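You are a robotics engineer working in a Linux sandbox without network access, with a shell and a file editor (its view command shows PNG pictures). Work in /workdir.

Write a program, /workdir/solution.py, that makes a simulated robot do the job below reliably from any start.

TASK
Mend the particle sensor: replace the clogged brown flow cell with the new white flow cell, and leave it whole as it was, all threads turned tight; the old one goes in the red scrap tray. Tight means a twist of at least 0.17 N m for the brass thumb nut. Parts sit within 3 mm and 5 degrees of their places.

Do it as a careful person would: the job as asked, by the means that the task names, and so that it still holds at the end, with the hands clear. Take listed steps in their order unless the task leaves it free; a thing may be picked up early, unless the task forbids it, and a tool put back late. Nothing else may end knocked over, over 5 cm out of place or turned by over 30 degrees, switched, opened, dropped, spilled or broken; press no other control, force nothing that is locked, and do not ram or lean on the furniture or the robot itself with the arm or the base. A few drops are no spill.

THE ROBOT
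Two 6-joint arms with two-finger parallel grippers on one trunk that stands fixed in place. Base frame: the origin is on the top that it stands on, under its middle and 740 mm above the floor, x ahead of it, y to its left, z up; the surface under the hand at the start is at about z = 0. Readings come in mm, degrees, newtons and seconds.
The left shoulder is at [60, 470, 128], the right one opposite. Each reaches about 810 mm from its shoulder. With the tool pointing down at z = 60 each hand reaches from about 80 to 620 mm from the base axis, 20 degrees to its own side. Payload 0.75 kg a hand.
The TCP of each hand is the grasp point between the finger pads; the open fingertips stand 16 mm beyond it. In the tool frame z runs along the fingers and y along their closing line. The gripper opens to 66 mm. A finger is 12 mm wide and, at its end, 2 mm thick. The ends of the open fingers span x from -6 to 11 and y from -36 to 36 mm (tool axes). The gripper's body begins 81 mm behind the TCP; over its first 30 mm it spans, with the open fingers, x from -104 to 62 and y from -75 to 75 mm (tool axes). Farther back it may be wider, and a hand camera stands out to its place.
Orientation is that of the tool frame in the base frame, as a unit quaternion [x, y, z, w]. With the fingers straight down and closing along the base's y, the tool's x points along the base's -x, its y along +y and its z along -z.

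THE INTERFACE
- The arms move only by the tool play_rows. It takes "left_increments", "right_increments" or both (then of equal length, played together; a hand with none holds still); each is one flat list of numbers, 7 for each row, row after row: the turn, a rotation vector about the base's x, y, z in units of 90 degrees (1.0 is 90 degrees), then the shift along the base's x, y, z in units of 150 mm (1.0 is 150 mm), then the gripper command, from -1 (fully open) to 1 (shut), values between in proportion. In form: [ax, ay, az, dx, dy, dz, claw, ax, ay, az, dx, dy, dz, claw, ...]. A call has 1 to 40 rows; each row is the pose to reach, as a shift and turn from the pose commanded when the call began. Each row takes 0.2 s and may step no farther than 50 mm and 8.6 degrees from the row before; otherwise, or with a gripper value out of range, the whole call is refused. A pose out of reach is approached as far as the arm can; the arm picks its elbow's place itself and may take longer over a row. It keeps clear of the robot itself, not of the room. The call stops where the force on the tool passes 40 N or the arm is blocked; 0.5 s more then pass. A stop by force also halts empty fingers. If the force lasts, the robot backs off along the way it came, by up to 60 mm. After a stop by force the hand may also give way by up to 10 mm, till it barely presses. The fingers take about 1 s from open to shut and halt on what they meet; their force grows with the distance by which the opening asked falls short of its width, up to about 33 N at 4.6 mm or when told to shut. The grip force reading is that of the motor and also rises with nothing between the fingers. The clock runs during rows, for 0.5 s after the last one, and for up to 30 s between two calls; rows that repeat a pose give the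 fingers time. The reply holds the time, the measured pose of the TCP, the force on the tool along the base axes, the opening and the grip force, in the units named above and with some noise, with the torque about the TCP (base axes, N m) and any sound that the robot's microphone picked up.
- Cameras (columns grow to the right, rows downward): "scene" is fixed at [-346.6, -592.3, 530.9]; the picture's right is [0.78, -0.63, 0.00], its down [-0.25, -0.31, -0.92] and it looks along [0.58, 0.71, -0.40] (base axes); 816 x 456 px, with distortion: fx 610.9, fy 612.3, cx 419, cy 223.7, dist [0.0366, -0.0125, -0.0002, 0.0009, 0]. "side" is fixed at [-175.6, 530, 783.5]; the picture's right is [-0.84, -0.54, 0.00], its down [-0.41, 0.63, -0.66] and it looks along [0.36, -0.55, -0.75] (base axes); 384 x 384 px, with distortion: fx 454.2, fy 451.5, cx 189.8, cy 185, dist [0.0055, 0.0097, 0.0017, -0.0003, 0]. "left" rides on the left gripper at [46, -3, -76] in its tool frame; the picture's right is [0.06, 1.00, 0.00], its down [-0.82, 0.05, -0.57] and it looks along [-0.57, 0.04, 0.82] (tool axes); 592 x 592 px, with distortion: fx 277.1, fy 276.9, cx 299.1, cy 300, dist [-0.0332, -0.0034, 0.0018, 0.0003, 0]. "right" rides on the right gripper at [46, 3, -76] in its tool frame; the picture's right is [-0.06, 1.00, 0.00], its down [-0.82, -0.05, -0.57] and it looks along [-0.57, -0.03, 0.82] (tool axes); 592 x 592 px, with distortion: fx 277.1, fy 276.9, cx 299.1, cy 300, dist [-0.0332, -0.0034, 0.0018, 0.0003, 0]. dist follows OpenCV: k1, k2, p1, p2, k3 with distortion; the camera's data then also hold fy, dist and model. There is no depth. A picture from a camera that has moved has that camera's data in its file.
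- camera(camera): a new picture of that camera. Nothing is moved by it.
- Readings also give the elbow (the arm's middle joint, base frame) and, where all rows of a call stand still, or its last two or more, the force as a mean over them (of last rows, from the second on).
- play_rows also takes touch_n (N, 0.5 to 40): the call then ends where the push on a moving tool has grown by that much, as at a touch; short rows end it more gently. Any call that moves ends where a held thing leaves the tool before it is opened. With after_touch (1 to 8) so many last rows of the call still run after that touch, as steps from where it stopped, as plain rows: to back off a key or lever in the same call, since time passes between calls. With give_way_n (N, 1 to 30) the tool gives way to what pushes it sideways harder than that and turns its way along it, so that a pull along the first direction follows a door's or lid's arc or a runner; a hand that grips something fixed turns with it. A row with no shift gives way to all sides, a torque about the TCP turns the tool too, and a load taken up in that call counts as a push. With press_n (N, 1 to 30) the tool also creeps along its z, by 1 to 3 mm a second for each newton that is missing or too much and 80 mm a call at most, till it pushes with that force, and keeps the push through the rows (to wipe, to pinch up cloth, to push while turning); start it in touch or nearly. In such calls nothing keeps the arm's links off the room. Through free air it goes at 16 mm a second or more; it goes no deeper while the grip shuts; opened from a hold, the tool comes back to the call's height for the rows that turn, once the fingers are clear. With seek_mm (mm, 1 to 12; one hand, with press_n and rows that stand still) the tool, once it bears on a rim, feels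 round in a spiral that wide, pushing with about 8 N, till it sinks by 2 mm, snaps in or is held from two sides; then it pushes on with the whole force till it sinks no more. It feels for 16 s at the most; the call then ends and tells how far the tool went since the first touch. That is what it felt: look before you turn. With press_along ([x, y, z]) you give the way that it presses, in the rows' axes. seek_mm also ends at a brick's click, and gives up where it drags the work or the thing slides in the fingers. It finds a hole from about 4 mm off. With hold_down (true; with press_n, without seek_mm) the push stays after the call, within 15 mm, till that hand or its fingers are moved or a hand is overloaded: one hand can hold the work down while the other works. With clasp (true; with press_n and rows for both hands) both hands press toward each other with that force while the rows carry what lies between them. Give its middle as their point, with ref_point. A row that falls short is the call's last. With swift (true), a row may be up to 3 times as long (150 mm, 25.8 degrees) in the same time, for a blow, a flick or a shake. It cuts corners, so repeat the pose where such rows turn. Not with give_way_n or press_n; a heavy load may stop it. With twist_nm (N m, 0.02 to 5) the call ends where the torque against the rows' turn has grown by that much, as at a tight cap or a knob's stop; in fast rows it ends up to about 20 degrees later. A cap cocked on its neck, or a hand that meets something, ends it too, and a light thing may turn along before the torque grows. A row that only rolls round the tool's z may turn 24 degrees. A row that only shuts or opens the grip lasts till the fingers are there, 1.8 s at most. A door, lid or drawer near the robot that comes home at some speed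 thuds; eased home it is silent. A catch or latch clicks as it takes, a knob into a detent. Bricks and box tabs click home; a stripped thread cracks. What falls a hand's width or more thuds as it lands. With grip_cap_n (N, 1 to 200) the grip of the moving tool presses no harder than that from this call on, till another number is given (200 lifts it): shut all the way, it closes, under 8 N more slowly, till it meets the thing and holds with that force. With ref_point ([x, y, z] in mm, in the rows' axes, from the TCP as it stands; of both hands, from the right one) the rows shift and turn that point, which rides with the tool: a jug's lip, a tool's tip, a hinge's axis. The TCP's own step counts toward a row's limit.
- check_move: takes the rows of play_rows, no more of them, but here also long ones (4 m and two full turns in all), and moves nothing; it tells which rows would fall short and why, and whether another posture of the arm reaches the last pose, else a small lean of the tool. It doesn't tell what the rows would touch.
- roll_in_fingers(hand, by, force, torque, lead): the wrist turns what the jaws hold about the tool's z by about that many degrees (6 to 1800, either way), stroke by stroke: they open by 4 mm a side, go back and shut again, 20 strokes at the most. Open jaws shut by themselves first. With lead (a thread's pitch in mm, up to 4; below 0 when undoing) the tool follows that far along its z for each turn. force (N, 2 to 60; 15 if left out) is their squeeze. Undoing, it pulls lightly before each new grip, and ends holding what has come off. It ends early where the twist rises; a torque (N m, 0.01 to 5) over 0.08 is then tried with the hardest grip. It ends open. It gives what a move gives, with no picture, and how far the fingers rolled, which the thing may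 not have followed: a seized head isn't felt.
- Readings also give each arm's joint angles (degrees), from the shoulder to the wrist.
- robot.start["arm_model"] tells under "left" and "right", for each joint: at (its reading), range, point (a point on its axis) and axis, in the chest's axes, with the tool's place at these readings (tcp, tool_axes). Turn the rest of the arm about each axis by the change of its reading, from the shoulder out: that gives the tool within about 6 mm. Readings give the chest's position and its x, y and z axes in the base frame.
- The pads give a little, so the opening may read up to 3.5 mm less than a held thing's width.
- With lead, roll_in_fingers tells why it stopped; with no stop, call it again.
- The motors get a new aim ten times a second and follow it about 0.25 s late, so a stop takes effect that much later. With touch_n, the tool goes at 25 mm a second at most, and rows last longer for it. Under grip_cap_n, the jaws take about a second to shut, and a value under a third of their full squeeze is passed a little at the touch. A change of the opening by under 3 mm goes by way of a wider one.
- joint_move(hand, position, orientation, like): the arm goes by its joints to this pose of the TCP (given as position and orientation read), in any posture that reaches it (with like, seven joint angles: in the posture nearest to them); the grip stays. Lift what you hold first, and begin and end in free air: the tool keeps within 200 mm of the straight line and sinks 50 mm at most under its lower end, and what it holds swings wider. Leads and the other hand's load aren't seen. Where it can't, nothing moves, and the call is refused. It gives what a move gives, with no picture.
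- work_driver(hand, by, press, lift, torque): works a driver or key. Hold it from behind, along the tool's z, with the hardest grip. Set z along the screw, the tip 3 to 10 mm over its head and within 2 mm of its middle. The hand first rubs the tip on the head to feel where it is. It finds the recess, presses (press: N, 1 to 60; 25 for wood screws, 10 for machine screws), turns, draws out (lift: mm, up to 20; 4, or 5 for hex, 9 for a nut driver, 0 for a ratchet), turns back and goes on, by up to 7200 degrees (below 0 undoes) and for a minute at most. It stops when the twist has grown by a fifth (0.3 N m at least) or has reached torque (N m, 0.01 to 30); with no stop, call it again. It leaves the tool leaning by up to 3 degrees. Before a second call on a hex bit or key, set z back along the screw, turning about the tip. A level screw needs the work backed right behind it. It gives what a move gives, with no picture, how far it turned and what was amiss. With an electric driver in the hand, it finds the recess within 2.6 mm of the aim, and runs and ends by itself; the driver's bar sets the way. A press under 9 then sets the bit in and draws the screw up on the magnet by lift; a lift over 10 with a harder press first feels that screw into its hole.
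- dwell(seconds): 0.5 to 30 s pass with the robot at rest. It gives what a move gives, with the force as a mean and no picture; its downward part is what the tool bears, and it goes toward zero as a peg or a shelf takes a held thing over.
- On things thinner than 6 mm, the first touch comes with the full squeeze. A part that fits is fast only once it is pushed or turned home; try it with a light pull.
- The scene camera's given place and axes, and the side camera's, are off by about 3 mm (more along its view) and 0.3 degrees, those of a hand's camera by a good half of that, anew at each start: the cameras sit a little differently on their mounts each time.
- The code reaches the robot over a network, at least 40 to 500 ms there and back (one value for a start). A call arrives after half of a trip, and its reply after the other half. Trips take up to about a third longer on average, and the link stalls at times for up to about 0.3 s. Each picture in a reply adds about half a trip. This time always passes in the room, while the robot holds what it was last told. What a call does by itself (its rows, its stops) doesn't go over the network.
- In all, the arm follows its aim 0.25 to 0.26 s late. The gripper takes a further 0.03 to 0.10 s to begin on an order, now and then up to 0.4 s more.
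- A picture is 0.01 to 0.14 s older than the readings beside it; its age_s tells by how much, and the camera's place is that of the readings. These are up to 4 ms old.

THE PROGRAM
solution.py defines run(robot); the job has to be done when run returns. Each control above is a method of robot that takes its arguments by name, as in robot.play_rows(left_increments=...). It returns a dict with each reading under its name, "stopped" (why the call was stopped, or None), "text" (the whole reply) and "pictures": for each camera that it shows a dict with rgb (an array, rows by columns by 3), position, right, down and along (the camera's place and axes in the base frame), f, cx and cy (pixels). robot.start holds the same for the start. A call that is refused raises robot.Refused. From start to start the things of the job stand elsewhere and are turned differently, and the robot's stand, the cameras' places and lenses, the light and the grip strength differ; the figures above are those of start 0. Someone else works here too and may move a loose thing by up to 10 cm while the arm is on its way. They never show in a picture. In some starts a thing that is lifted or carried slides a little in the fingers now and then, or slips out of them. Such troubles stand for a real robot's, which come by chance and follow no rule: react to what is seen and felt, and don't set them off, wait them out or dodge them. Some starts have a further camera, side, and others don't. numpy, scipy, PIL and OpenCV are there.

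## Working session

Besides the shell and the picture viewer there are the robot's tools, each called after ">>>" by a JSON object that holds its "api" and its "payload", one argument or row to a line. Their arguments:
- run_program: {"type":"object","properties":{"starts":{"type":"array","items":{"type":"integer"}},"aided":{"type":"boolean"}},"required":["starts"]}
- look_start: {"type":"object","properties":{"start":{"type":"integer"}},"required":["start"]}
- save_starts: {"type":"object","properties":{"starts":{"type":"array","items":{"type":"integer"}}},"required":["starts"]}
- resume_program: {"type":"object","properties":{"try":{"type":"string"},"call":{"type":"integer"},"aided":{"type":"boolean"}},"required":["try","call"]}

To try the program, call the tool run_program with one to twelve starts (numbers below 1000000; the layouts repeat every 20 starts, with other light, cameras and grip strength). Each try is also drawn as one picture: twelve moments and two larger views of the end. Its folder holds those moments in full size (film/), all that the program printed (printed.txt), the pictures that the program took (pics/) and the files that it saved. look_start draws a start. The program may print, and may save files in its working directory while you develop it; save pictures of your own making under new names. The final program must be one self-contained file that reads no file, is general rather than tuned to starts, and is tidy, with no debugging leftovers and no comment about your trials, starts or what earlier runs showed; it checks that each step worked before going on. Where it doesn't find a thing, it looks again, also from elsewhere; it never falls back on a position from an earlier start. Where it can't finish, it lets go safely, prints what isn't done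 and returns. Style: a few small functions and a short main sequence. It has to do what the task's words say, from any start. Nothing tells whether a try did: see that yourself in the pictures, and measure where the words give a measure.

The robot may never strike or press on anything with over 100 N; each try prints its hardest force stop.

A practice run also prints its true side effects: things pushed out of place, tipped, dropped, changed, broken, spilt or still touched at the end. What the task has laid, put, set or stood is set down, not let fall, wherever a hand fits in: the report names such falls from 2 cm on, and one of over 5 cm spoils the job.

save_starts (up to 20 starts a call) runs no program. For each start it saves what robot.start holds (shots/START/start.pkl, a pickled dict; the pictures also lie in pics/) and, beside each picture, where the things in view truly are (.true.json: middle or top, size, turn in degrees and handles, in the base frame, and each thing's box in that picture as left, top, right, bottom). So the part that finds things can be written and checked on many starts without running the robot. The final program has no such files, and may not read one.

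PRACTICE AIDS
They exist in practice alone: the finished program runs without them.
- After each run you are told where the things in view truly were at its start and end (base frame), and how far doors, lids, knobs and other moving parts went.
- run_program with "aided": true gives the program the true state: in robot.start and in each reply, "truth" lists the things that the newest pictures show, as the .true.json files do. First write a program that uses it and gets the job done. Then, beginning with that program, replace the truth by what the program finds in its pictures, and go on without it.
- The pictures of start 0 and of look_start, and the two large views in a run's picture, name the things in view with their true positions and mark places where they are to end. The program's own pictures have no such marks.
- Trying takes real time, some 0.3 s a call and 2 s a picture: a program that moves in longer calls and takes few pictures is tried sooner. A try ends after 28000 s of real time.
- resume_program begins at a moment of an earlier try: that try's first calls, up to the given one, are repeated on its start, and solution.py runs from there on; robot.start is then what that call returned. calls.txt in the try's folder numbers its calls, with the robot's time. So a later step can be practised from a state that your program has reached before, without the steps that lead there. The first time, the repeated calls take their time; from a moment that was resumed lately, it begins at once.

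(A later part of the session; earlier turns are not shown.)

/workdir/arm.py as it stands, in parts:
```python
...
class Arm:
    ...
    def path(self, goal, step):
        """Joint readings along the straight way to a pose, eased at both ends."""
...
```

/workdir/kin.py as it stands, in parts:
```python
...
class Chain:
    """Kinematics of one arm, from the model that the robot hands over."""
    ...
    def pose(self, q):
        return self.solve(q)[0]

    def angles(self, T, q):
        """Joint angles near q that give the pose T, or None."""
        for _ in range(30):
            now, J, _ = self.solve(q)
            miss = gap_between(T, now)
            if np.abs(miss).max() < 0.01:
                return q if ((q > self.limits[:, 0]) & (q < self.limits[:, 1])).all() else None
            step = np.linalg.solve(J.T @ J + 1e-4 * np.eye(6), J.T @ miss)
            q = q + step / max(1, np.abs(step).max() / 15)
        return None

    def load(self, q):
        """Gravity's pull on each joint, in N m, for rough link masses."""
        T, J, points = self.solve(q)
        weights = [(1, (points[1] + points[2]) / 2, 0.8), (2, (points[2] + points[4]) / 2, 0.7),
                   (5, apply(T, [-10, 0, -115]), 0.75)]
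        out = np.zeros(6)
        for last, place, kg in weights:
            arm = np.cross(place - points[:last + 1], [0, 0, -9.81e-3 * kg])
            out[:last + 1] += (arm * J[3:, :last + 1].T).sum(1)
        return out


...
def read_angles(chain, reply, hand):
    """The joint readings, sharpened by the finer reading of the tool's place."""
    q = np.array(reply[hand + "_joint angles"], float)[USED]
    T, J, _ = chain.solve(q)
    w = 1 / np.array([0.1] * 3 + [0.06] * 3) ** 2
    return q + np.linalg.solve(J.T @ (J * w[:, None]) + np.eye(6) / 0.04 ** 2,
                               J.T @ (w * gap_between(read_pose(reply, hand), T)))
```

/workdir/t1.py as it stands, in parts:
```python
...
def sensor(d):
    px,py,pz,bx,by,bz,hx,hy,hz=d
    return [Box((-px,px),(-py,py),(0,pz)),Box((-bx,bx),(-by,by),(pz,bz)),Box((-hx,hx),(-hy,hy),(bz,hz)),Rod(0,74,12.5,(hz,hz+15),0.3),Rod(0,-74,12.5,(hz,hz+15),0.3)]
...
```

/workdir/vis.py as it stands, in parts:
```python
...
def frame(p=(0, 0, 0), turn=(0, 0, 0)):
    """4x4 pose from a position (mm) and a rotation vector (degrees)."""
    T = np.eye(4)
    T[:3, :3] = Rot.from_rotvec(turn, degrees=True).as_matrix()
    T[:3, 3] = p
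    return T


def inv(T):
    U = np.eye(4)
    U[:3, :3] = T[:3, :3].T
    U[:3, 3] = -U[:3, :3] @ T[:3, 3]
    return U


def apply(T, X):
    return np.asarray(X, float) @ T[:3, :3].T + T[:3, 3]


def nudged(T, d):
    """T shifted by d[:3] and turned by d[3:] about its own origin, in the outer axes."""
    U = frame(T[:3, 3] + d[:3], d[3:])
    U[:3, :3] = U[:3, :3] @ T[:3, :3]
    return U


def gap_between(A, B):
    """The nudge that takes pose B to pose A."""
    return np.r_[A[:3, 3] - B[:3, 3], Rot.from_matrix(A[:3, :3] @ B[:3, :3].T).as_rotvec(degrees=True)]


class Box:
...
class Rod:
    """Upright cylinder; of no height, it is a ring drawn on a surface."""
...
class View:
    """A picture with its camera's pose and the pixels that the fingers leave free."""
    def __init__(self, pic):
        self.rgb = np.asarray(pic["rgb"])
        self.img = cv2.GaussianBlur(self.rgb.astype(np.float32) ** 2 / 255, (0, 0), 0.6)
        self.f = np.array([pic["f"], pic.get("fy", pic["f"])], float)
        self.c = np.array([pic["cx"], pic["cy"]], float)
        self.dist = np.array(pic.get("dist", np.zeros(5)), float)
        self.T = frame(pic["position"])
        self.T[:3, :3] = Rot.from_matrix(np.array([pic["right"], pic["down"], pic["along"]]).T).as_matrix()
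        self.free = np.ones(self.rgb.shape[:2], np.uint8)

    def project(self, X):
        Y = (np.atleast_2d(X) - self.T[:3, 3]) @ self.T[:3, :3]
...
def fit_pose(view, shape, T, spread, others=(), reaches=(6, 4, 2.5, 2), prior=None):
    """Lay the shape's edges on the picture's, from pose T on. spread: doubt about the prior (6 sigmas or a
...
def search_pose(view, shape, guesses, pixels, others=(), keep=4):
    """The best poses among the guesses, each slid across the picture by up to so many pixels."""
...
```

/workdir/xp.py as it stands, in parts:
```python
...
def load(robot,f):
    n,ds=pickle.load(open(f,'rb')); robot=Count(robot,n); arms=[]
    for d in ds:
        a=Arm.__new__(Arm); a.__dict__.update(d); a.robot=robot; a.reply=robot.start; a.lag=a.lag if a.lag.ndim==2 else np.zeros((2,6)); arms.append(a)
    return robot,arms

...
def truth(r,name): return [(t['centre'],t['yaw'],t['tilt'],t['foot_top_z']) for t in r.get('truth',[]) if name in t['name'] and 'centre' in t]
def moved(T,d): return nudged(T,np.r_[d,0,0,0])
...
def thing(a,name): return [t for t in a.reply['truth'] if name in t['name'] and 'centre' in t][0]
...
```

View /workdir/v/m.png

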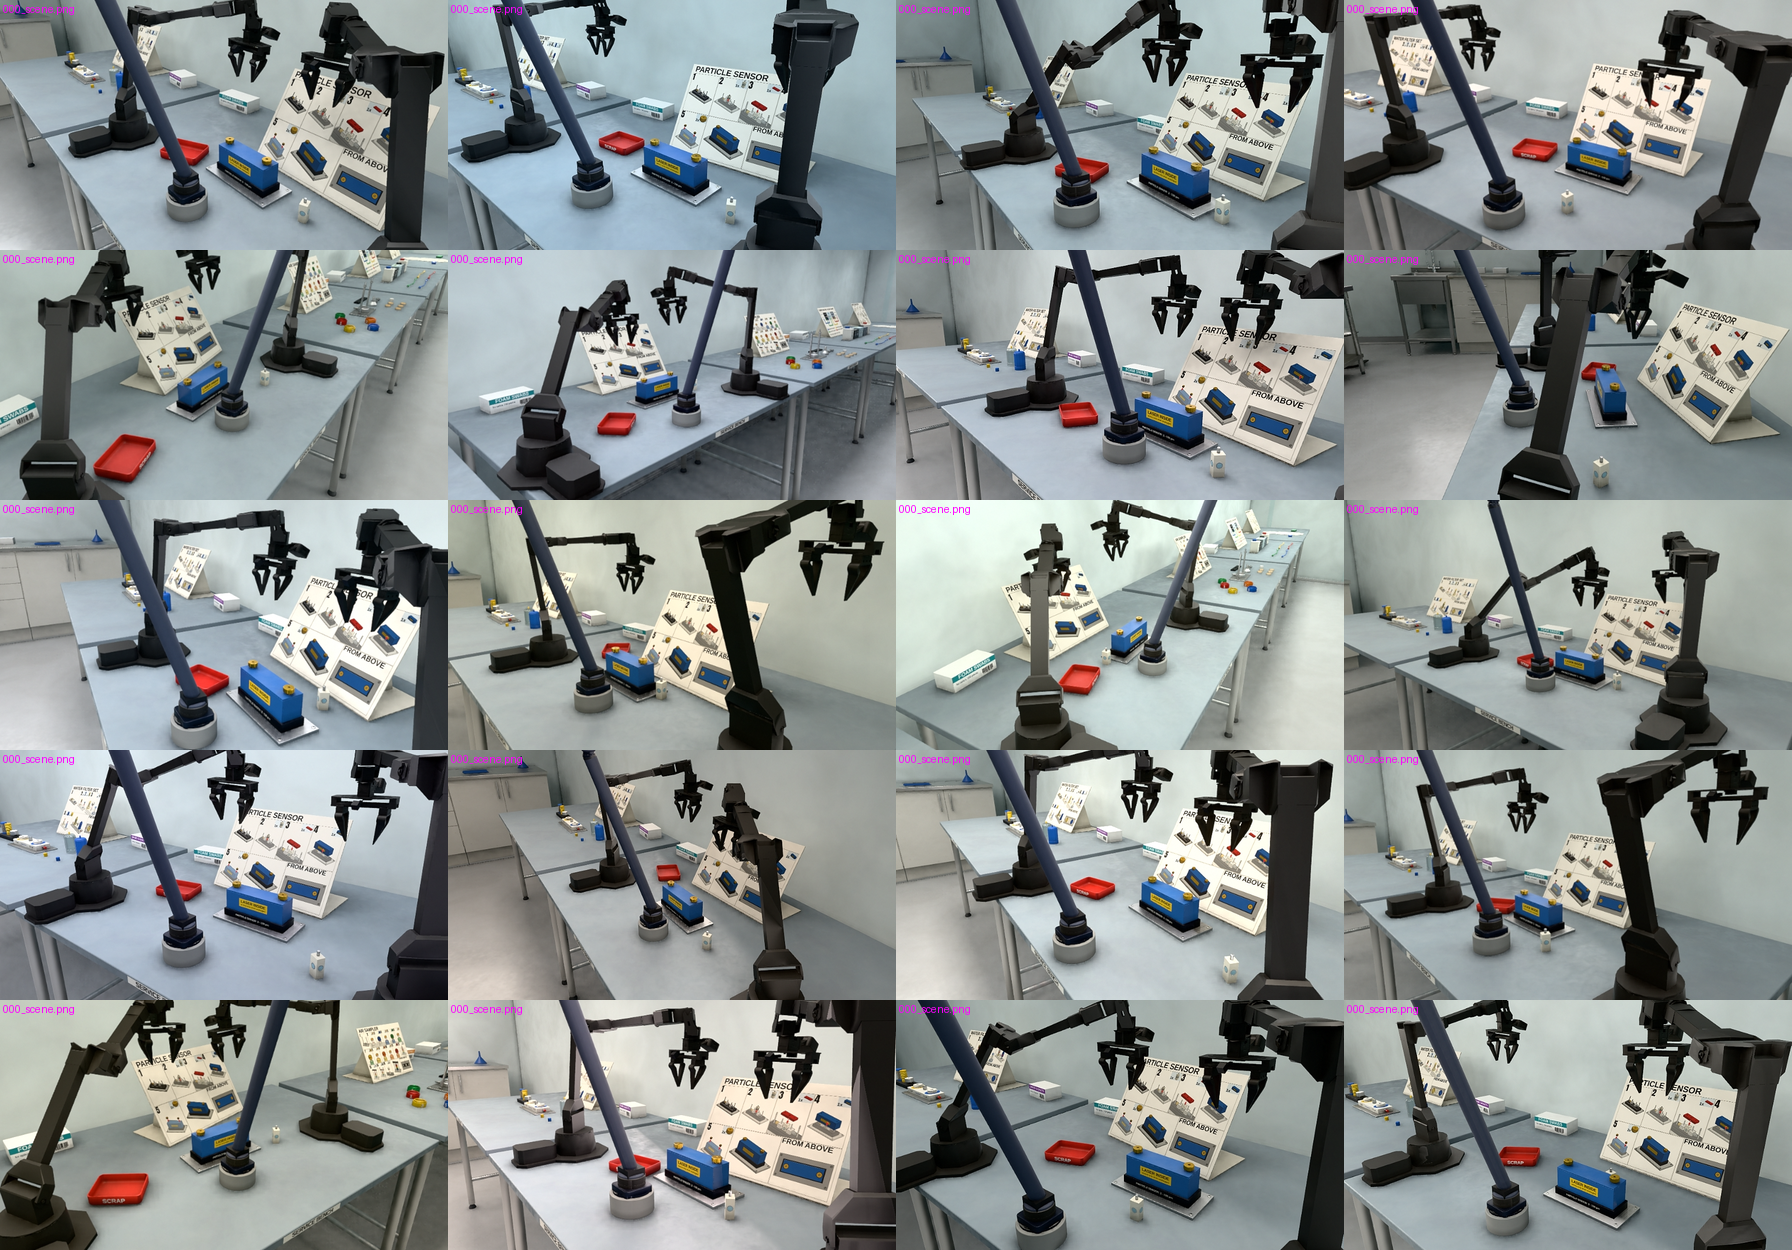

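```bash
cd /workdir; python3 - <<'EOF'
import pickle,numpy as np
np.set_printoptions(precision=1,suppress=True,linewidth=200)
for i in range(0,20,2):
    s=pickle.load(open(f'shots/{i}/start.pkl','rb'))
    print(i,s['left_position'],s['right_position'],s['left_joint angles'],s['right_joint angles'],s['chest position'])
m=s['arm_model']
for h in m: print(h,{k:np.array(v).tolist() for k,v in m[h].items()})
EOF
```

```text
0 [320.4, 148.2, 251.8] [330.0, -123.7, 251.5] [51.0, 11.9, 0.0, 70.0, 0.0, 99.0, 50.7] [52.1, 17.6, 0.0, 61.7, 0.0, 101.6, 51.7] [-0.1, 0.0, 127.9]
2 [285.3, 40.0, 283.8] [342.4, -238.9, 252.6] [62.3, 38.9, 0.0, 19.0, 0.1, 123.0, 62.0] [39.3, 1.8, 0.0, 83.1, 0.0, 95.9, 39.0] [0.2, -0.0, 128.1]
4 [343.9, 77.7, 251.0] [315.0, -275.1, 296.8] [54.1, 30.3, 0.0, 41.5, 0.1, 109.2, 53.8] [37.4, -5.5, 0.0, 83.1, 0.1, 103.1, 37.2] [0.3, 0.1, 128.1]
6 [320.9, 146.5, 252.3] [341.4, -91.2, 250.8] [51.1, 12.2, 0.0, 69.5, 0.0, 99.2, 50.7] [53.4, 26.4, 0.0, 48.1, -0.1, 106.6, 53.2] [0.0, -0.0, 127.9]
8 [309.7, 168.2, 252.3] [330.6, -123.0, 251.4] [50.3, 7.2, 0.0, 76.3, 0.2, 97.3, 50.1] [52.1, 17.7, 0.0, 61.6, 0.0, 101.6, 51.8] [-0.2, 0.0, 128.0]
10 [347.1, 64.3, 250.6] [310.3, -280.6, 314.3] [54.7, 35.4, 0.0, 32.6, 0.0, 113.0, 54.4] [37.1, -6.0, 0.0, 80.2, 0.0, 106.6, 37.0] [-0.1, 0.1, 128.3]
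12 [278.8, 73.5, 287.4] [374.1, -262.2, 252.5] [61.1, 24.1, 0.0, 44.5, 0.1, 112.3, 60.7] [33.5, 4.2, 0.0, 80.2, 0.0, 96.5, 33.3] [0.0, -0.2, 128.0]
14 [312.1, 166.4, 273.1] [326.9, -132.1, 251.8] [50.3, 8.5, 0.0, 70.6, -0.1, 101.8, 50.0] [51.7, 15.6, 0.0, 64.7, 0.0, 100.6, 51.4] [-0.1, 0.1, 128.2]
16 [284.8, 48.2, 291.1] [347.8, -229.9, 252.9] [62.0, 36.0, 0.0, 22.9, 0.0, 122.0, 61.6] [39.7, 3.8, 0.0, 80.7, 0.2, 96.4, 39.5] [0.1, -0.2, 128.0]
18 [345.6, 68.1, 251.0] [345.9, -233.0, 253.1] [54.6, 33.7, 0.0, 35.6, 0.0, 111.7, 54.2] [39.6, 3.0, 0.0, 81.6, 0.1, 96.2, 39.4] [0.0, 0.1, 128.2]
left {'at': [54.6, 33.71, 0.0, 35.57, -0.01, 111.74, 54.21], 'range': [[-175.0, 175.0], [-104.0, 70.0], [0.0, 0.0], [2.0, 178.0], [-175.0, 175.0], [-105.0, 126.0], [-175.0, 175.0]], 'point': [[60.0, 470.0, -48.0], [60.0, 470.0, 0.0], [60.0, 470.0, 0.0], [185.1, 293.9, 216.5], [293.5, 141.4, 287.3], [347.7, 65.2, 322.7], [346.6, 66.7, 218.0]], 'axis': [[0.0, 0.0, -1.0], [0.8151, 0.5793, 0.0], [0.0, 0.0, 0.0], [0.8151, 0.5793, 0.0], [-0.5418, 0.7624, -0.3539], [0.8151, 0.5793, 0.0001], [0.0102, -0.0146, 0.9998]], 'slides': [False, False, False, False, False, False, False], 'tcp': [345.7, 68.1, 123.0], 'tool_axes': [[-0.9999, 0.0059, 0.0095], [0.006, 0.9999, 0.0145], [-0.0094, 0.0146, -0.9999]]}
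right {'at': [39.6, 3.01, 0.0, 81.57, 0.1, 96.16, 39.37], 'range': [[-175.0, 175.0], [-104.0, 70.0], [0.0, 0.0], [2.0, 178.0], [-175.0, 175.0], [-105.0, 126.0], [-175.0, 175.0]], 'point': [[60.0, -470.0, -48.0], [60.0, -470.0, 0.0], [60.0, -470.0, 0.0], [118.0, -422.0, 296.5], [271.4, -295.1, 315.4], [348.1, -231.6, 324.8], [346.9, -232.4, 220.1]], 'axis': [[0.0, 0.0, 1.0], [-0.6375, 0.7705, 0.0], [0.0, 0.0, 0.0], [-0.6375, 0.7705, 0.0], [0.767, 0.6346, 0.0944], [-0.6376, 0.7704, 0.0018], [-0.0112, -0.0069, -0.9999]], 'slides': [False, False, False, False, False, False, False], 'tcp': [345.9, -233.0, 125.1], 'tool_axes': [[-0.9999, -0.0034, 0.0104], [-0.0035, 1.0, -0.0069], [-0.0104, -0.0069, -0.9999]]}
```

```bash
cd /workdir; sed -n 1,40p runs/009_start0/solution.py | cut -c1-260; echo ------; sed -n 1,30p runs/004_start0/solution.py | cut -c1-260; python3 - <<'EOF'
import pickle,sys,numpy as np
sys.path.insert(0,'/workdir')
np.set_printoptions(precision=2,suppress=True,linewidth=200)
n,ds=pickle.load(open('runs/015_start0/state.pkl','rb'))
for d in ds: print(d['hand'],len(d['sightings']),d['errors'],d['lag'])
EOF
```

```text
import sys; sys.path.insert(0,'/workdir')
from xp import *
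def undo(a,y):
    for k in range(9):
        t=time.time()
        a.play(a.rolled(165-a.wound())); rep(a,'wound')
        goal=downward([0,y,107+.92*k],yaw_of(a.tool()))
        if np.abs(gap_between(goal,a.tool())).max()>1: go(a,goal,within=1)
        a.grip(0); rep(a,'shut')
        a.play(a.rolled(-330)); rep(a,'rolled')
        if k>=4:
            T=a.tool(); A=a.aim
            a.follow(a.path(moved(T,[0,0,8]),5),free=False); rep(a,'pull'); look(a); print(truth(a.reply,'nut'))
            if a.tool()[2,3]-T[2,3]>6: return
            a.play([A]*2); rep(a,'slack')
        a.grip(36); print('real',time.time()-t)
def run(robot):
    robot,arms=load(robot,'/workdir/runs/004_start0/state.pkl'); L,R=arms
    undo(R,-74)
    go(R,moved(R.tool(),[0,0,25]),step=10); look(R)
    fixed(robot)
    save(arms)
------
import sys; sys.path.insert(0,'/workdir')
from xp import *
def run(robot):
    robot=Count(robot)
    L,R=arms=[Arm(robot,h) for h in ('left','right')]
    for a in arms:
        a.usual[15]=195; a.usual[7]=0.25; a.errors=a.usual.copy()
    L.jump(downward([30,330,290])); rep(L,'jump')
    for a,sg in ((R,-1),(L,1)):
        a.jump(downward([-20,0,220])); rep(a,'jump')
        sight(a,CLOSED+NUTS,True)
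        for p,y in [([0,0,170],-sg*60),([0,0,170],0),([0,0,170],sg*60),([-30,sg*120,190],0),([0,sg*74,150],0)]:
            go(a,downward(p,y),within=.4); sight(a,CLOSED+NUTS)
        print(a.errors)
        if sg<0: go(a,downward([20,-300,250]))
    go(L,downward([20,300,250]))
    go(R,downward([0,-74,150]),within=.4); sight(R,CLOSED+NUTS)
    go(R,downward([0,-74,120]),within=.4,step=8); sight(R,CLOSED+NUTS)
    R.grip(36); look(R)
    go(R,downward([0,-74,108]),within=.4,step=5); sight(R,CLOSED+NUTS)
    fixed(robot)
    save(arms)
left 9 [  0.02  -0.27   0.16   0.14   1.83  -0.27   0.01   0.03  -0.01   2.78   1.22   0.56   0.04  -0.25  -0.02 186.13   0.45   0.05   0.01  -0.01   0.02] [[ 0.    0.    0.    0.    0.    0.  ]
 [-0.1  -0.1  -0.1   0.22 -0.09  0.04]]
right 23 [ -1.04  -1.57   0.31   3.16   1.13   0.18   0.07   0.14  -0.01   1.46  -0.17   0.58  -0.11  -0.23   0.01 190.85  -1.11   0.08  -0.01  -0.03   0.15] [[ 0.    0.    0.    0.    0.    0.  ]
 [-0.01 -0.02  0.08  0.06 -0.05  0.  ]]
```

```bash
cd /workdir; mkdir -p old; cp arm.py kin.py vis.py xp.py old/; python3 - <<'EOF'
s=open('vis.py').read()
s=s.replace('''def gap_between(A, B):''','''def moved(T, shift):
    return frame(shift) @ T


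def gap_between(A, B):''')
open('vis.py','w').write(s)
s=open('kin.py').read()
a=s.index('    def angles(self'); b=s.index('    def load(self')
s=s[:a]+'''    def angles(self, T, q):
        """Joint angles in the posture of q that give the pose T, or None."""
        x = self.pose(q)[:3, :3].T @ T[:3, 0]
        q = q + np.r_[np.zeros(5), self.spin * np.degrees(np.arctan2(x[1], x[0]))]
        for _ in range(25):
            now, J, _ = self.solve(q)
            miss = gap_between(T, now)
            if np.abs(miss).max() < 0.01:
                return np.r_[q[:5], (q[5] + 180) % 360 - 180]
            step = np.linalg.solve(J.T @ J + 1e-4 * np.eye(6), J.T @ miss)
            q = q + step / max(1, np.abs(step).max() / 20)
        return None

    def margin(self, q):
        """Degrees left to the nearest end of a joint's range."""
        return min((q - self.limits[:, 0]).min(), (self.limits[:, 1] - q).min())

'''+s[b:]
s=s.replace('''.T).as_matrix()

    def solve''','''.T).as_matrix()
        self.spin = np.sign(self.axes[5] @ self.home[:3, 2])

    def solve''')
open('kin.py','w').write(s)
EOF
cat > arm.py <<'EOF'
from kin import *
from scipy.optimize import least_squares

OPEN = 66.0
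FINGER = np.array([(6.6, 0, 18.6), (6.6, 2, 18.9), (19.6, 19.75, -36), (30, 19.75, -50.8), (30, 80, -50.8),
                   (-23.5, 80, -66.7), (-23.5, 9, -66.7), (-31, 8, -51), (-3.5, 0, 18.5)])


class Trouble(Exception):
    """A step didn't work out."""


def downward(p, yaw=0.0, lean=0.0):
    """Tool pose with the fingers down; at yaw 0 they close along y and the camera looks toward x.
    With a lean, the fingers point toward where the camera looks."""
    return frame(p, (0, 0, yaw)) @ frame(turn=(0, 180 - lean, 0))


def heading(T):
    """The yaw of a tool or a thing."""
    return np.degrees(np.arctan2(-T[0, 1], T[1, 1]))


class Arm:
    """One arm, steered by true poses in the sensor's frame.

    Its errors are learnt from pictures of the sensor: six joint offsets, three joints' sag under load,
    the camera's seat on the hand, and the sensor's pose in the base frame."""

    DOUBT = np.r_[[2.5] * 6, 0.1, 0.3, 0.1, [1.7] * 3, [0.25] * 3, 60, 60, 0.5, 0.05, 0.05, 5.0]

    def __init__(self, robot, hand):
        start = robot.start
        self.robot, self.hand, self.side = robot, hand, 1 if hand == "left" else -1
        self.chain = Chain(start["arm_model"][hand], np.array(start["chest position"]))
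        self.mount = inv(self.chain.home) @ View(start["pictures"][hand]).T
        self.usual = 0.2 * np.eye(21)[7]
        self.errors = self.usual.copy()
        self.sightings, self.lag, self.opening = [], np.zeros((2, 6)), OPEN
        self.take(start)
        self.aim = self.chain.pose(self.q)

    def take(self, reply):
        self.reply = reply
        self.q = read_angles(self.chain, reply, self.hand)
        self.gap = reply[self.hand + "_finger_gap"]

    def base(self, errors=None):
        """The base frame, as seen from the sensor."""
        errors = self.errors if errors is None else errors
        return inv(frame(errors[15:18], errors[18:]))

    def bend(self, load, errors):
        d = errors[:6].copy()
        d[[1, 2, 4]] += errors[6:9] * load[[1, 2, 4]]
        return d

    def tool(self, q=None):
        """Where the tool truly is at these joint readings."""
        q = self.q if q is None else q
        return self.base() @ self.chain.pose(q + self.bend(self.chain.load(q), self.errors))

    def eye(self):
        """The camera's pose in the tool's frame."""
        return nudged(self.mount, self.errors[9:15])

    def readings_for(self, T, q=None):
        """The joint readings at which the tool truly has this pose, or None if it is out of reach."""
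        true = self.chain.angles(inv(self.base()) @ T, self.chain.at if q is None else q)
        if true is None:
            return None
        q = true - self.bend(self.chain.load(true - self.errors[:6]), self.errors)
        return q if min(self.chain.margin(q), self.chain.margin(true)) > 0 else None

    def sighted(self, view, T, cov):
        """Learn from a picture in which the sensor seemed to lie at T."""
        view.T = inv(T) @ view.T
        lever = np.eye(6)
        lever[:3, 3:] = -np.radians(np.cross(np.eye(3), (view.T @ inv(self.eye()))[:3, 3]))
        cov = lever @ cov @ lever.T + np.diag([0.3] * 3 + [0.07] * 3) ** 2
        self.sightings.append((view.q, self.chain.load(view.q), view.T, np.linalg.inv(np.linalg.cholesky(cov))))

        def misses(errors):
            base, unmount = self.base(errors), inv(nudged(self.mount, errors[9:15]))
            return np.concatenate([(errors - self.usual) / self.DOUBT] + [
                weight @ gap_between(camera @ unmount, base @ self.chain.pose(q + self.bend(load, errors)))
                for q, load, camera, weight in self.sightings])
        self.errors = least_squares(misses, self.errors, loss="soft_l1", f_scale=2, x_scale=self.DOUBT,
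                                    max_nfev=12 if len(self.sightings) < 7 else 3).x

    def look(self):
        view = View(self.robot.camera(camera=self.hand)["pictures"][self.hand])
        view.q = self.q = self.chain.angles(view.T @ inv(self.mount), self.q)
        self.place_view(view)
        for side in (-1, 1):
            corners = (FINGER + [0, self.gap / 2, 0]) * [1, side, 1]
            outline = np.vstack([np.linspace(a, b, 8) for a, b in zip(corners, np.roll(corners, -1, 0))])
            uv = np.rint(view.project(apply(self.tool(), outline))).astype(np.int32)
            cv2.fillPoly(view.free, [uv], 0)
            cv2.polylines(view.free, [uv], True, 0, 9)
        return view

    def place_view(self, view):
        view.T = self.tool(view.q) @ self.eye()
        return view

    def trail(self, q, way=0):
        """How far each joint's command has to lead it to move it that way (-1, 1) or to leave it at rest (0)."""
        load = abs(self.chain.load(q)[1])
        middle = np.array([0, -0.17 * load, -0.5, 0, 0, 0]) + self.lag[0]
        return middle + way * (np.array([0.2, 0.14 * load, 0.33, 0.13, 0.17, 0.17]) + self.lag[1])

    def play(self, aims, **options):
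        """Command these poses, one for each row. False if the call was stopped."""
        for first in range(0, len(aims), 40):
            rows = []
            for T in aims[first:first + 40]:
                d = gap_between(T, self.aim)
                rows += [*d[3:] / 90, *d[:3] / 150, 1 - 2 * self.opening / OPEN]
            self.take(self.robot.play_rows(**{self.hand + "_increments": [float(r) for r in rows]}, **options))
            self.aim = T
            if self.reply["stopped"]:
                self.aim = self.chain.pose(self.q)
                return False
        return True

    def path(self, goal, step):
        """Joint readings along the straight way to a pose, eased at both ends."""
        end, here = self.readings_for(goal, self.q), self.tool()[:3, 3]
        if end is None:
            raise Trouble(f"the {self.hand} arm can't reach {goal[:3, 3].round()}")
        coarse = [self.chain.pose(q) for q in np.linspace(self.q, end, 7)]
        turn = 6 * max(np.linalg.norm(gap_between(A, B)[3:]) for A, B in zip(coarse, coarse[1:]))
        n = int(np.ceil(1.57 * max(np.linalg.norm(goal[:3, 3] - here) / step, turn / min(7.5, step), 0.1)))
        out = []
        for t in (1 - np.cos(np.linspace(0, np.pi, n + 1)[1:])) / 2:
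            q = self.q + t * (end - self.q)
            T = self.tool(q)
            T[:3, 3] = here + t * (goal[:3, 3] - here)
            straight = self.readings_for(T, q)
            out.append(q if straight is None else straight)
        return out

    def follow(self, path, free=True, least=0.03, **options):
        """Lead the joints along a path. In free air, learn from where they end and take the strain off."""
        at, way, aims = self.q, np.zeros(6), [self.aim]
        for q in path:
            moves = np.abs(q - at) > least
            way, at = np.where(moves, np.sign(q - at), way), np.where(moves, q, at)
            d = gap_between(self.chain.pose(at + self.trail(q, way)), aims[-1])
            n = int(max(np.linalg.norm(d[:3]) / 48, np.linalg.norm(d[3:]) / 8.3)) + 1
            aims += [nudged(aims[-1], d * (k + 1) / n) for k in range(n)]
        done = self.play(aims[1:] + aims[-1:] * 3 + [self.chain.pose(at + self.trail(at))] * free, **options)
        if done and free and np.abs(at - self.q).max() < 1.5:
            short = np.clip(at - self.q, -0.4, 0.4) * np.abs(way)
            self.lag += [0.45 * short, 0.35 * short * way]
            self.lag[1] = np.clip(self.lag[1], -0.1, 0.3)
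        return done

    def off(self, goal):
        return np.abs(gap_between(goal, self.tool()) * [1, 1, 0.4, 1, 1, 1.5]).max()

    def go(self, goal, step=35.0, within=None):
        """Move through free air; with within, go on correcting till that near (mm, degrees)."""
        path = self.path(goal, step)
        done = self.follow(path)
        for _ in range(6 if within else 0):
            if not done or self.off(goal) < within:
                break
            done = self.follow(path[-1:], least=np.array([0.04, 0.15, 0.06, 0.08, 0.08, 0.12]))
        if not done or self.off(goal) > 10:
            raise Trouble(f"the {self.hand} arm didn't get to {goal[:3, 3].round()}: {self.reply['stopped']}")

    def settle(self):
        """Command the present pose afresh."""
        self.lag[0] = 0
        self.aim = self.chain.pose(self.q + self.trail(self.q))
        self.take(self.robot.joint_move(hand=self.hand, position=self.aim[:3, 3].tolist(),
                                        orientation=Rot.from_matrix(self.aim[:3, :3]).as_quat().tolist(),
                                        like=np.insert(self.q, 2, 0).tolist()))

    def grip(self, opening):
        self.opening = opening
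        self.play([self.aim] * 2)

    def wound(self):
        """The wrist's angle, clockwise as seen from behind the fingers."""
        return self.q[5] * self.chain.spin

    def roll(self, degrees, step=23.5, **options):
        n = int(abs(degrees) / step) + 1
        aims = [self.aim @ frame(turn=(0, 0, degrees * k / n)) for k in range(1, n + 1)]
        return self.play(aims + aims[-1:], **options)
EOF
cat > solution.py <<'EOF'
import sys; sys.path.insert(0,'/workdir')
from arm import *
import pickle
np.set_printoptions(precision=2,suppress=True,linewidth=200)
CLOSED=[Box((-54.1,54.1),(-119.2,119.2),(0,8)),Box((-31.65,31.65),(-95.6,95.6),(8,30.1)),Box((-27.8,27.8),(-90,90),(30.1,88))]
NUTS=[Rod(0,s*74.1,11.6,(88,102.7),0.1) for s in (-1,1)]+[Rod(0,s*74.1,3.5,(102.7,102.7),0.5) for s in (-1,1)]
def run(robot):
    sys.stdout=open('log.txt','w',1)
    arms=[Arm(robot,h) for h in ('left','right')]; V=[]; truth={}
    def note():
        for a in arms:
            for t in a.reply.get('truth',[]):
                if 'centre' in t and 'nut' not in t['name']: truth[t['name']]=t
    def look(a,tag):
        v=a.look(); v.tag=tag; v.hand=a.hand; V.append(v); return v
    note()
    try:
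        for a in arms:
            for p,y in (((150,260,240),-75),((150,260,240),-25),((170,300,240),20)):
                a.go(downward([p[0],a.side*p[1],p[2]],a.side*y)); look(a,'survey'); note()
        S=truth['blue sensor hood']['centre']
        for a in arms:
            a.usual[15:17]=S[:2]; a.errors=a.usual.copy(); s=a.side
            for k,(dx,dy,z,yaw) in enumerate([(0,120,200,-90),(40,70,160,-135),(0,60,150,-90),(-40,70,160,-45),(-45,40,150,0),(-30,90,160,30)]):
                for more in range(0,200,20):
                    T=downward([dx,s*(dy+more),z],s*yaw); q=a.readings_for(T)
                    if q is not None and a.chain.margin(q)>6: break
                a.go(T); v=look(a,'cal'); I=np.eye(4)
                G=search_pose(v,CLOSED+NUTS,[nudged(I,np.array([0,0,dz,0,0,t])) for dz in (-15,-7,0,7,15) for t in (-4,-2,0,2,4)],40) if k==0 else search_pose(v,CLOSED+NUTS,[I],12)
                U,sh,cov=max((fit_pose(v,CLOSED+NUTS,U,[30,30,30,8,8,8],reaches=(5,3,2,2,2)) for U in G),key=lambda r:r[1])
                print(a.hand,more,a.reply['clock'],round(sh,2),gap_between(inv(U)@a.tool(),a.tool()),gap_between(T,a.tool()),np.sqrt(np.diag(cov)))
                if sh>.7: a.sighted(v,U,cov)
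            print(a.errors,S)
            a.go(a.base()@downward([190,s*380,250],-s*45)); look(a,'rest'); note()
    finally:
        for v in V: v.__dict__.pop('maps',None); v.__dict__.pop('img',None)
        pickle.dump((V,truth,[{k:v for k,v in a.__dict__.items() if k not in('robot','reply')} for a in arms]),open('survey.pkl','wb'))
EOF
```

```text
(no output)
```

>>> {"api": "run_program", "payload": {
  "starts": [1,3,4,5,6,7,8,9,10,13,16,19],
  "aided": true
}}

```text
start 1: the program ran to its end; ended at 107 s after 40 calls; force stops 0; side effects: none; picture: runs/016_start1/film.png
truly, at the start (base frame, mm): white flow cell middle [152.0, -310.0, 31.0], turned -152.0 degrees; blue sensor hood middle [195.0, -100.0, 59.0], turned -90.0 degrees; brass thumb nut middle [195.0, -26.0, 95.0], turned -90.0 degrees; brass thumb nut middle [195.0, -174.0, 95.0], turned -90.0 degrees; scrap top [246.0, 187.0, 4.0], turned -86.0 degrees; sensor leaflet middle [450.0, -147.0, 133.0], turned -83.0 degrees; sealed swab carton middle [555.0, 350.0, 28.0], turned -85.0 degrees; red scrap tray middle [246.0, 187.0, 14.0], turned -86.0 degrees; sealed gasket carton middle [545.0, 790.0, 30.0], turned -96.0 degrees
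truly, at the end (base frame, mm): white flow cell middle [152.0, -310.0, 31.0], turned -152.0 degrees; blue sensor hood middle [195.0, -100.0, 59.0], turned -90.0 degrees; brass thumb nut middle [195.0, -26.0, 95.0], turned -90.0 degrees; brass thumb nut middle [195.0, -174.0, 95.0], turned -90.0 degrees; scrap top [246.0, 187.0, 4.0], turned -86.0 degrees; red scrap tray middle [246.0, 187.0, 14.0], turned -86.0 degrees; sensor leaflet middle [450.0, -147.0, 133.0], turned -83.0 degrees; sealed swab carton middle [555.0, 350.0, 28.0], turned -85.0 degrees

start 3: the program ran to its end; ended at 99 s after 40 calls; force stops 0; side effects: none; picture: runs/016_start3/film.png
truly, at the start (base frame, mm): white flow cell middle [99.0, -118.0, 31.0], turned 162.0 degrees; blue sensor hood middle [295.0, -100.0, 59.0], turned -90.0 degrees; brass thumb nut middle [295.0, -26.0, 95.0], turned -90.0 degrees; brass thumb nut middle [295.0, -174.0, 95.0], turned -90.0 degrees; scrap top [312.0, 148.0, 4.0], turned -78.0 degrees; sensor leaflet middle [528.0, -118.0, 133.0], turned -94.0 degrees; sealed swab carton middle [655.0, 350.0, 28.0], turned -85.0 degrees; red scrap tray middle [312.0, 148.0, 14.0], turned -78.0 degrees
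truly, at the end (base frame, mm): white flow cell middle [99.0, -118.0, 31.0], turned 162.0 degrees; blue sensor hood middle [295.0, -100.0, 59.0], turned -90.0 degrees; brass thumb nut middle [295.0, -26.0, 95.0], turned -90.0 degrees; brass thumb nut middle [295.0, -174.0, 95.0], turned -90.0 degrees; scrap top [312.0, 148.0, 4.0], turned -78.0 degrees; red scrap tray middle [312.0, 148.0, 14.0], turned -78.0 degrees

start 4: the program ran to its end; ended at 97 s after 40 calls; force stops 0; side effects: none; picture: runs/016_start4/film.png
truly, at the start (base frame, mm): white flow cell middle [38.0, -251.0, 31.0], turned 166.0 degrees; blue sensor hood middle [145.0, -50.0, 59.0], turned -90.0 degrees; brass thumb nut middle [145.0, 24.0, 95.0], turned -90.0 degrees; brass thumb nut middle [145.0, -124.0, 95.0], turned -90.0 degrees; scrap top [112.0, 286.0, 4.0], turned -70.0 degrees; sensor leaflet middle [394.0, -177.0, 133.0], turned -80.0 degrees; red scrap tray middle [112.0, 286.0, 14.0], turned -70.0 degrees; sealed swab carton middle [505.0, 400.0, 28.0], turned -85.0 degrees
truly, at the end (base frame, mm): white flow cell middle [38.0, -251.0, 31.0], turned 166.0 degrees; blue sensor hood middle [145.0, -50.0, 59.0], turned -90.0 degrees; brass thumb nut middle [145.0, 24.0, 95.0], turned -90.0 degrees; brass thumb nut middle [145.0, -124.0, 95.0], turned -90.0 degrees; scrap top [112.0, 286.0, 4.0], turned -70.0 degrees; red scrap tray middle [112.0, 286.0, 14.0], turned -70.0 degrees; sensor leaflet middle [394.0, -177.0, 133.0], turned -80.0 degrees; sealed swab carton middle [505.0, 400.0, 28.0], turned -85.0 degrees

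start 5: the program crashed; ended at 38 s after 17 calls; force stops 0; side effects: none; picture: runs/016_start5/film.png
truly, at the start (base frame, mm): white flow cell middle [224.0, -309.0, 31.0], turned 141.0 degrees; blue sensor hood middle [245.0, -100.0, 59.0], turned -90.0 degrees; brass thumb nut middle [245.0, -26.0, 95.0], turned -90.0 degrees; brass thumb nut middle [245.0, -174.0, 95.0], turned -90.0 degrees; scrap top [131.0, 192.0, 4.0], turned -52.0 degrees; red scrap tray middle [131.0, 192.0, 14.0], turned -52.0 degrees; sensor leaflet middle [558.0, -178.0, 133.0], turned -87.0 degrees
truly, at the end (base frame, mm): white flow cell middle [224.0, -309.0, 31.0], turned 141.0 degrees; blue sensor hood middle [245.0, -100.0, 59.0], turned -90.0 degrees; brass thumb nut middle [245.0, -26.0, 95.0], turned -90.0 degrees; brass thumb nut middle [245.0, -174.0, 95.0], turned -90.0 degrees; scrap top [131.0, 192.0, 4.0], turned -52.0 degrees; sensor leaflet middle [558.0, -178.0, 133.0], turned -87.0 degrees; red scrap tray middle [131.0, 192.0, 14.0], turned -52.0 degrees
Traceback (most recent call last):
  File "solution.py", line 28, in run
    a.go(T); v=look(a,'cal'); I=np.eye(4)
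    ~~~~^^^
  File "/workdir/arm.py", line 172, in go
    raise Trouble(f"the {self.hand} arm didn't get to {goal[:3, 3].round()}: {self.reply['stopped']}")
arm.Trouble: the left arm didn't get to [  0.  60. 150.]: None

start 6: the program ran to its end; ended at 91 s after 40 calls; force stops 0; side effects: none; picture: runs/016_start6/film.png
truly, at the start (base frame, mm): white flow cell middle [82.0, -194.0, 31.0], turned -38.0 degrees; blue sensor hood middle [145.0, 0.0, 59.0], turned -90.0 degrees; brass thumb nut middle [145.0, 74.0, 95.0], turned -90.0 degrees; brass thumb nut middle [145.0, -74.0, 95.0], turned -90.0 degrees; scrap top [46.0, 259.0, 4.0], turned -116.0 degrees; sensor leaflet middle [354.0, -87.0, 133.0], turned -97.0 degrees; red scrap tray middle [46.0, 259.0, 14.0], turned -116.0 degrees; sealed swab carton middle [505.0, 450.0, 28.0], turned -85.0 degrees
truly, at the end (base frame, mm): white flow cell middle [82.0, -194.0, 31.0], turned -38.0 degrees; blue sensor hood middle [145.0, 0.0, 59.0], turned -90.0 degrees; brass thumb nut middle [145.0, 74.0, 95.0], turned -90.0 degrees; brass thumb nut middle [145.0, -74.0, 95.0], turned -90.0 degrees; scrap top [46.0, 259.0, 4.0], turned -116.0 degrees; red scrap tray middle [46.0, 259.0, 14.0], turned -116.0 degrees; sensor leaflet middle [354.0, -87.0, 133.0], turned -97.0 degrees; sealed swab carton middle [505.0, 450.0, 28.0], turned -85.0 degrees

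start 7: the program ran to its end; ended at 98 s after 40 calls; force stops 0; side effects: none; picture: runs/016_start7/film.png
truly, at the start (base frame, mm): white flow cell middle [174.0, -282.0, 31.0], turned 31.0 degrees; blue sensor hood middle [245.0, 50.0, 59.0], turned -90.0 degrees; brass thumb nut middle [245.0, 124.0, 95.0], turned -90.0 degrees; brass thumb nut middle [245.0, -24.0, 95.0], turned -90.0 degrees; scrap top [253.0, 314.0, 4.0], turned -113.0 degrees; sensor leaflet middle [507.0, 63.0, 133.0], turned -80.0 degrees; red scrap tray middle [253.0, 314.0, 14.0], turned -113.0 degrees
truly, at the end (base frame, mm): white flow cell middle [174.0, -282.0, 31.0], turned 31.0 degrees; blue sensor hood middle [245.0, 50.0, 59.0], turned -90.0 degrees; brass thumb nut middle [245.0, 124.0, 95.0], turned -90.0 degrees; brass thumb nut middle [245.0, -24.0, 95.0], turned -90.0 degrees; scrap top [253.0, 314.0, 4.0], turned -113.0 degrees; red scrap tray middle [253.0, 314.0, 14.0], turned -113.0 degrees

start 8: the program ran to its end; ended at 96 s after 40 calls; force stops 0; side effects: none; picture: runs/016_start8/film.png
truly, at the start (base frame, mm): white flow cell middle [323.0, -52.0, 31.0], turned -30.0 degrees; blue sensor hood middle [195.0, 0.0, 59.0], turned -90.0 degrees; brass thumb nut middle [195.0, 74.0, 95.0], turned -90.0 degrees; brass thumb nut middle [195.0, -74.0, 95.0], turned -90.0 degrees; scrap top [106.0, 201.0, 4.0], turned -70.0 degrees; sensor leaflet middle [479.0, 62.0, 133.0], turned -92.0 degrees; red scrap tray middle [106.0, 201.0, 14.0], turned -70.0 degrees; sealed swab carton middle [555.0, 450.0, 28.0], turned -85.0 degrees
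truly, at the end (base frame, mm): white flow cell middle [323.0, -52.0, 31.0], turned -30.0 degrees; blue sensor hood middle [195.0, 0.0, 59.0], turned -90.0 degrees; brass thumb nut middle [195.0, 74.0, 95.0], turned -90.0 degrees; brass thumb nut middle [195.0, -74.0, 95.0], turned -90.0 degrees; scrap top [106.0, 201.0, 4.0], turned -70.0 degrees; red scrap tray middle [106.0, 201.0, 14.0], turned -70.0 degrees; sealed swab carton middle [555.0, 450.0, 28.0], turned -85.0 degrees

start 9: the program ran to its end; ended at 91 s after 40 calls; force stops 0; side effects: none; picture: runs/016_start9/film.png
truly, at the start (base frame, mm): white flow cell middle [160.0, -88.0, 31.0], turned 14.0 degrees; blue sensor hood middle [145.0, 50.0, 59.0], turned -90.0 degrees; brass thumb nut middle [145.0, 124.0, 95.0], turned -90.0 degrees; brass thumb nut middle [145.0, -24.0, 95.0], turned -90.0 degrees; scrap top [283.0, 350.0, 4.0], turned -128.0 degrees; red scrap tray middle [283.0, 350.0, 14.0], turned -128.0 degrees; sealed swab carton middle [505.0, 500.0, 28.0], turned -85.0 degrees
truly, at the end (base frame, mm): white flow cell middle [160.0, -88.0, 31.0], turned 14.0 degrees; blue sensor hood middle [145.0, 50.0, 59.0], turned -90.0 degrees; brass thumb nut middle [145.0, 124.0, 95.0], turned -90.0 degrees; brass thumb nut middle [145.0, -24.0, 95.0], turned -90.0 degrees; scrap top [283.0, 350.0, 4.0], turned -128.0 degrees; red scrap tray middle [283.0, 350.0, 14.0], turned -128.0 degrees; sensor leaflet middle [337.0, -59.0, 133.0], turned -91.0 degrees; sealed swab carton middle [505.0, 500.0, 28.0], turned -85.0 degrees

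start 10: the program ran to its end; ended at 101 s after 40 calls; force stops 0; side effects: none; picture: runs/016_start10/film.png
truly, at the start (base frame, mm): white flow cell middle [158.0, 48.0, 31.0], turned -179.0 degrees; blue sensor hood middle [145.0, -100.0, 59.0], turned -90.0 degrees; brass thumb nut middle [145.0, -26.0, 95.0], turned -90.0 degrees; brass thumb nut middle [145.0, -174.0, 95.0], turned -90.0 degrees; scrap top [163.0, 195.0, 4.0], turned -74.0 degrees; sensor leaflet middle [436.0, -34.0, 133.0], turned -92.0 degrees; red scrap tray middle [163.0, 195.0, 14.0], turned -74.0 degrees; sealed swab carton middle [505.0, 350.0, 28.0], turned -85.0 degrees
truly, at the end (base frame, mm): white flow cell middle [158.0, 48.0, 31.0], turned -179.0 degrees; blue sensor hood middle [145.0, -100.0, 59.0], turned -90.0 degrees; brass thumb nut middle [145.0, -26.0, 95.0], turned -90.0 degrees; brass thumb nut middle [145.0, -174.0, 95.0], turned -90.0 degrees; scrap top [163.0, 195.0, 4.0], turned -74.0 degrees; red scrap tray middle [163.0, 195.0, 14.0], turned -74.0 degrees; sealed swab carton middle [505.0, 350.0, 28.0], turned -85.0 degrees

start 13: the program ran to its end; ended at 94 s after 40 calls; force stops 0; side effects: none; picture: runs/016_start13/film.png
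truly, at the start (base frame, mm): white flow cell middle [101.0, -162.0, 31.0], turned 120.0 degrees; blue sensor hood middle [145.0, 50.0, 59.0], turned -90.0 degrees; brass thumb nut middle [145.0, 124.0, 95.0], turned -90.0 degrees; brass thumb nut middle [145.0, -24.0, 95.0], turned -90.0 degrees; scrap top [281.0, 371.0, 4.0], turned -115.0 degrees; sensor leaflet middle [429.0, 35.0, 133.0], turned -87.0 degrees; red scrap tray middle [281.0, 371.0, 14.0], turned -115.0 degrees; sealed swab carton middle [505.0, 500.0, 28.0], turned -85.0 degrees
truly, at the end (base frame, mm): white flow cell middle [101.0, -162.0, 31.0], turned 120.0 degrees; blue sensor hood middle [145.0, 50.0, 59.0], turned -90.0 degrees; brass thumb nut middle [145.0, 124.0, 95.0], turned -90.0 degrees; brass thumb nut middle [145.0, -24.0, 95.0], turned -90.0 degrees; scrap top [281.0, 371.0, 4.0], turned -115.0 degrees; red scrap tray middle [281.0, 371.0, 14.0], turned -115.0 degrees; sealed swab carton middle [505.0, 500.0, 28.0], turned -85.0 degrees; sensor leaflet middle [429.0, 35.0, 133.0], turned -87.0 degrees

start 16: the program ran to its end; ended at 91 s after 40 calls; force stops 0; side effects: none; picture: runs/016_start16/film.png
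truly, at the start (base frame, mm): white flow cell middle [100.0, -244.0, 31.0], turned 147.0 degrees; blue sensor hood middle [145.0, -50.0, 59.0], turned -90.0 degrees; brass thumb nut middle [145.0, 24.0, 95.0], turned -90.0 degrees; brass thumb nut middle [145.0, -124.0, 95.0], turned -90.0 degrees; scrap top [135.0, 277.0, 4.0], turned -125.0 degrees; sensor leaflet middle [427.0, -113.0, 133.0], turned -75.0 degrees; red scrap tray middle [135.0, 277.0, 14.0], turned -125.0 degrees
truly, at the end (base frame, mm): white flow cell middle [100.0, -244.0, 31.0], turned 147.0 degrees; blue sensor hood middle [145.0, -50.0, 59.0], turned -90.0 degrees; brass thumb nut middle [145.0, 24.0, 95.0], turned -90.0 degrees; brass thumb nut middle [145.0, -124.0, 95.0], turned -90.0 degrees; scrap top [135.0, 277.0, 4.0], turned -125.0 degrees; red scrap tray middle [135.0, 277.0, 14.0], turned -125.0 degrees; sealed swab carton middle [505.0, 400.0, 28.0], turned -85.0 degrees; sensor leaflet middle [427.0, -113.0, 133.0], turned -75.0 degrees

start 19: the program ran to its end; ended at 104 s after 40 calls; force stops 0; side effects: none; picture: runs/016_start19/film.png
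truly, at the start (base frame, mm): white flow cell middle [297.0, -97.0, 31.0], turned -100.0 degrees; blue sensor hood middle [195.0, -100.0, 59.0], turned -90.0 degrees; brass thumb nut middle [195.0, -26.0, 95.0], turned -90.0 degrees; brass thumb nut middle [195.0, -174.0, 95.0], turned -90.0 degrees; scrap top [252.0, 243.0, 4.0], turned -55.0 degrees; sensor leaflet middle [522.0, -175.0, 133.0], turned -93.0 degrees; sealed swab carton middle [555.0, 350.0, 28.0], turned -85.0 degrees; red scrap tray middle [252.0, 243.0, 14.0], turned -55.0 degrees; sealed gasket carton middle [545.0, 790.0, 30.0], turned -96.0 degrees
truly, at the end (base frame, mm): white flow cell middle [297.0, -97.0, 31.0], turned -100.0 degrees; blue sensor hood middle [195.0, -100.0, 59.0], turned -90.0 degrees; brass thumb nut middle [195.0, -26.0, 95.0], turned -90.0 degrees; brass thumb nut middle [195.0, -174.0, 95.0], turned -90.0 degrees; scrap top [252.0, 243.0, 4.0], turned -55.0 degrees; red scrap tray middle [252.0, 243.0, 14.0], turned -55.0 degrees; sensor leaflet middle [522.0, -175.0, 133.0], turned -93.0 degrees; sealed swab carton middle [555.0, 350.0, 28.0], turned -85.0 degrees
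```

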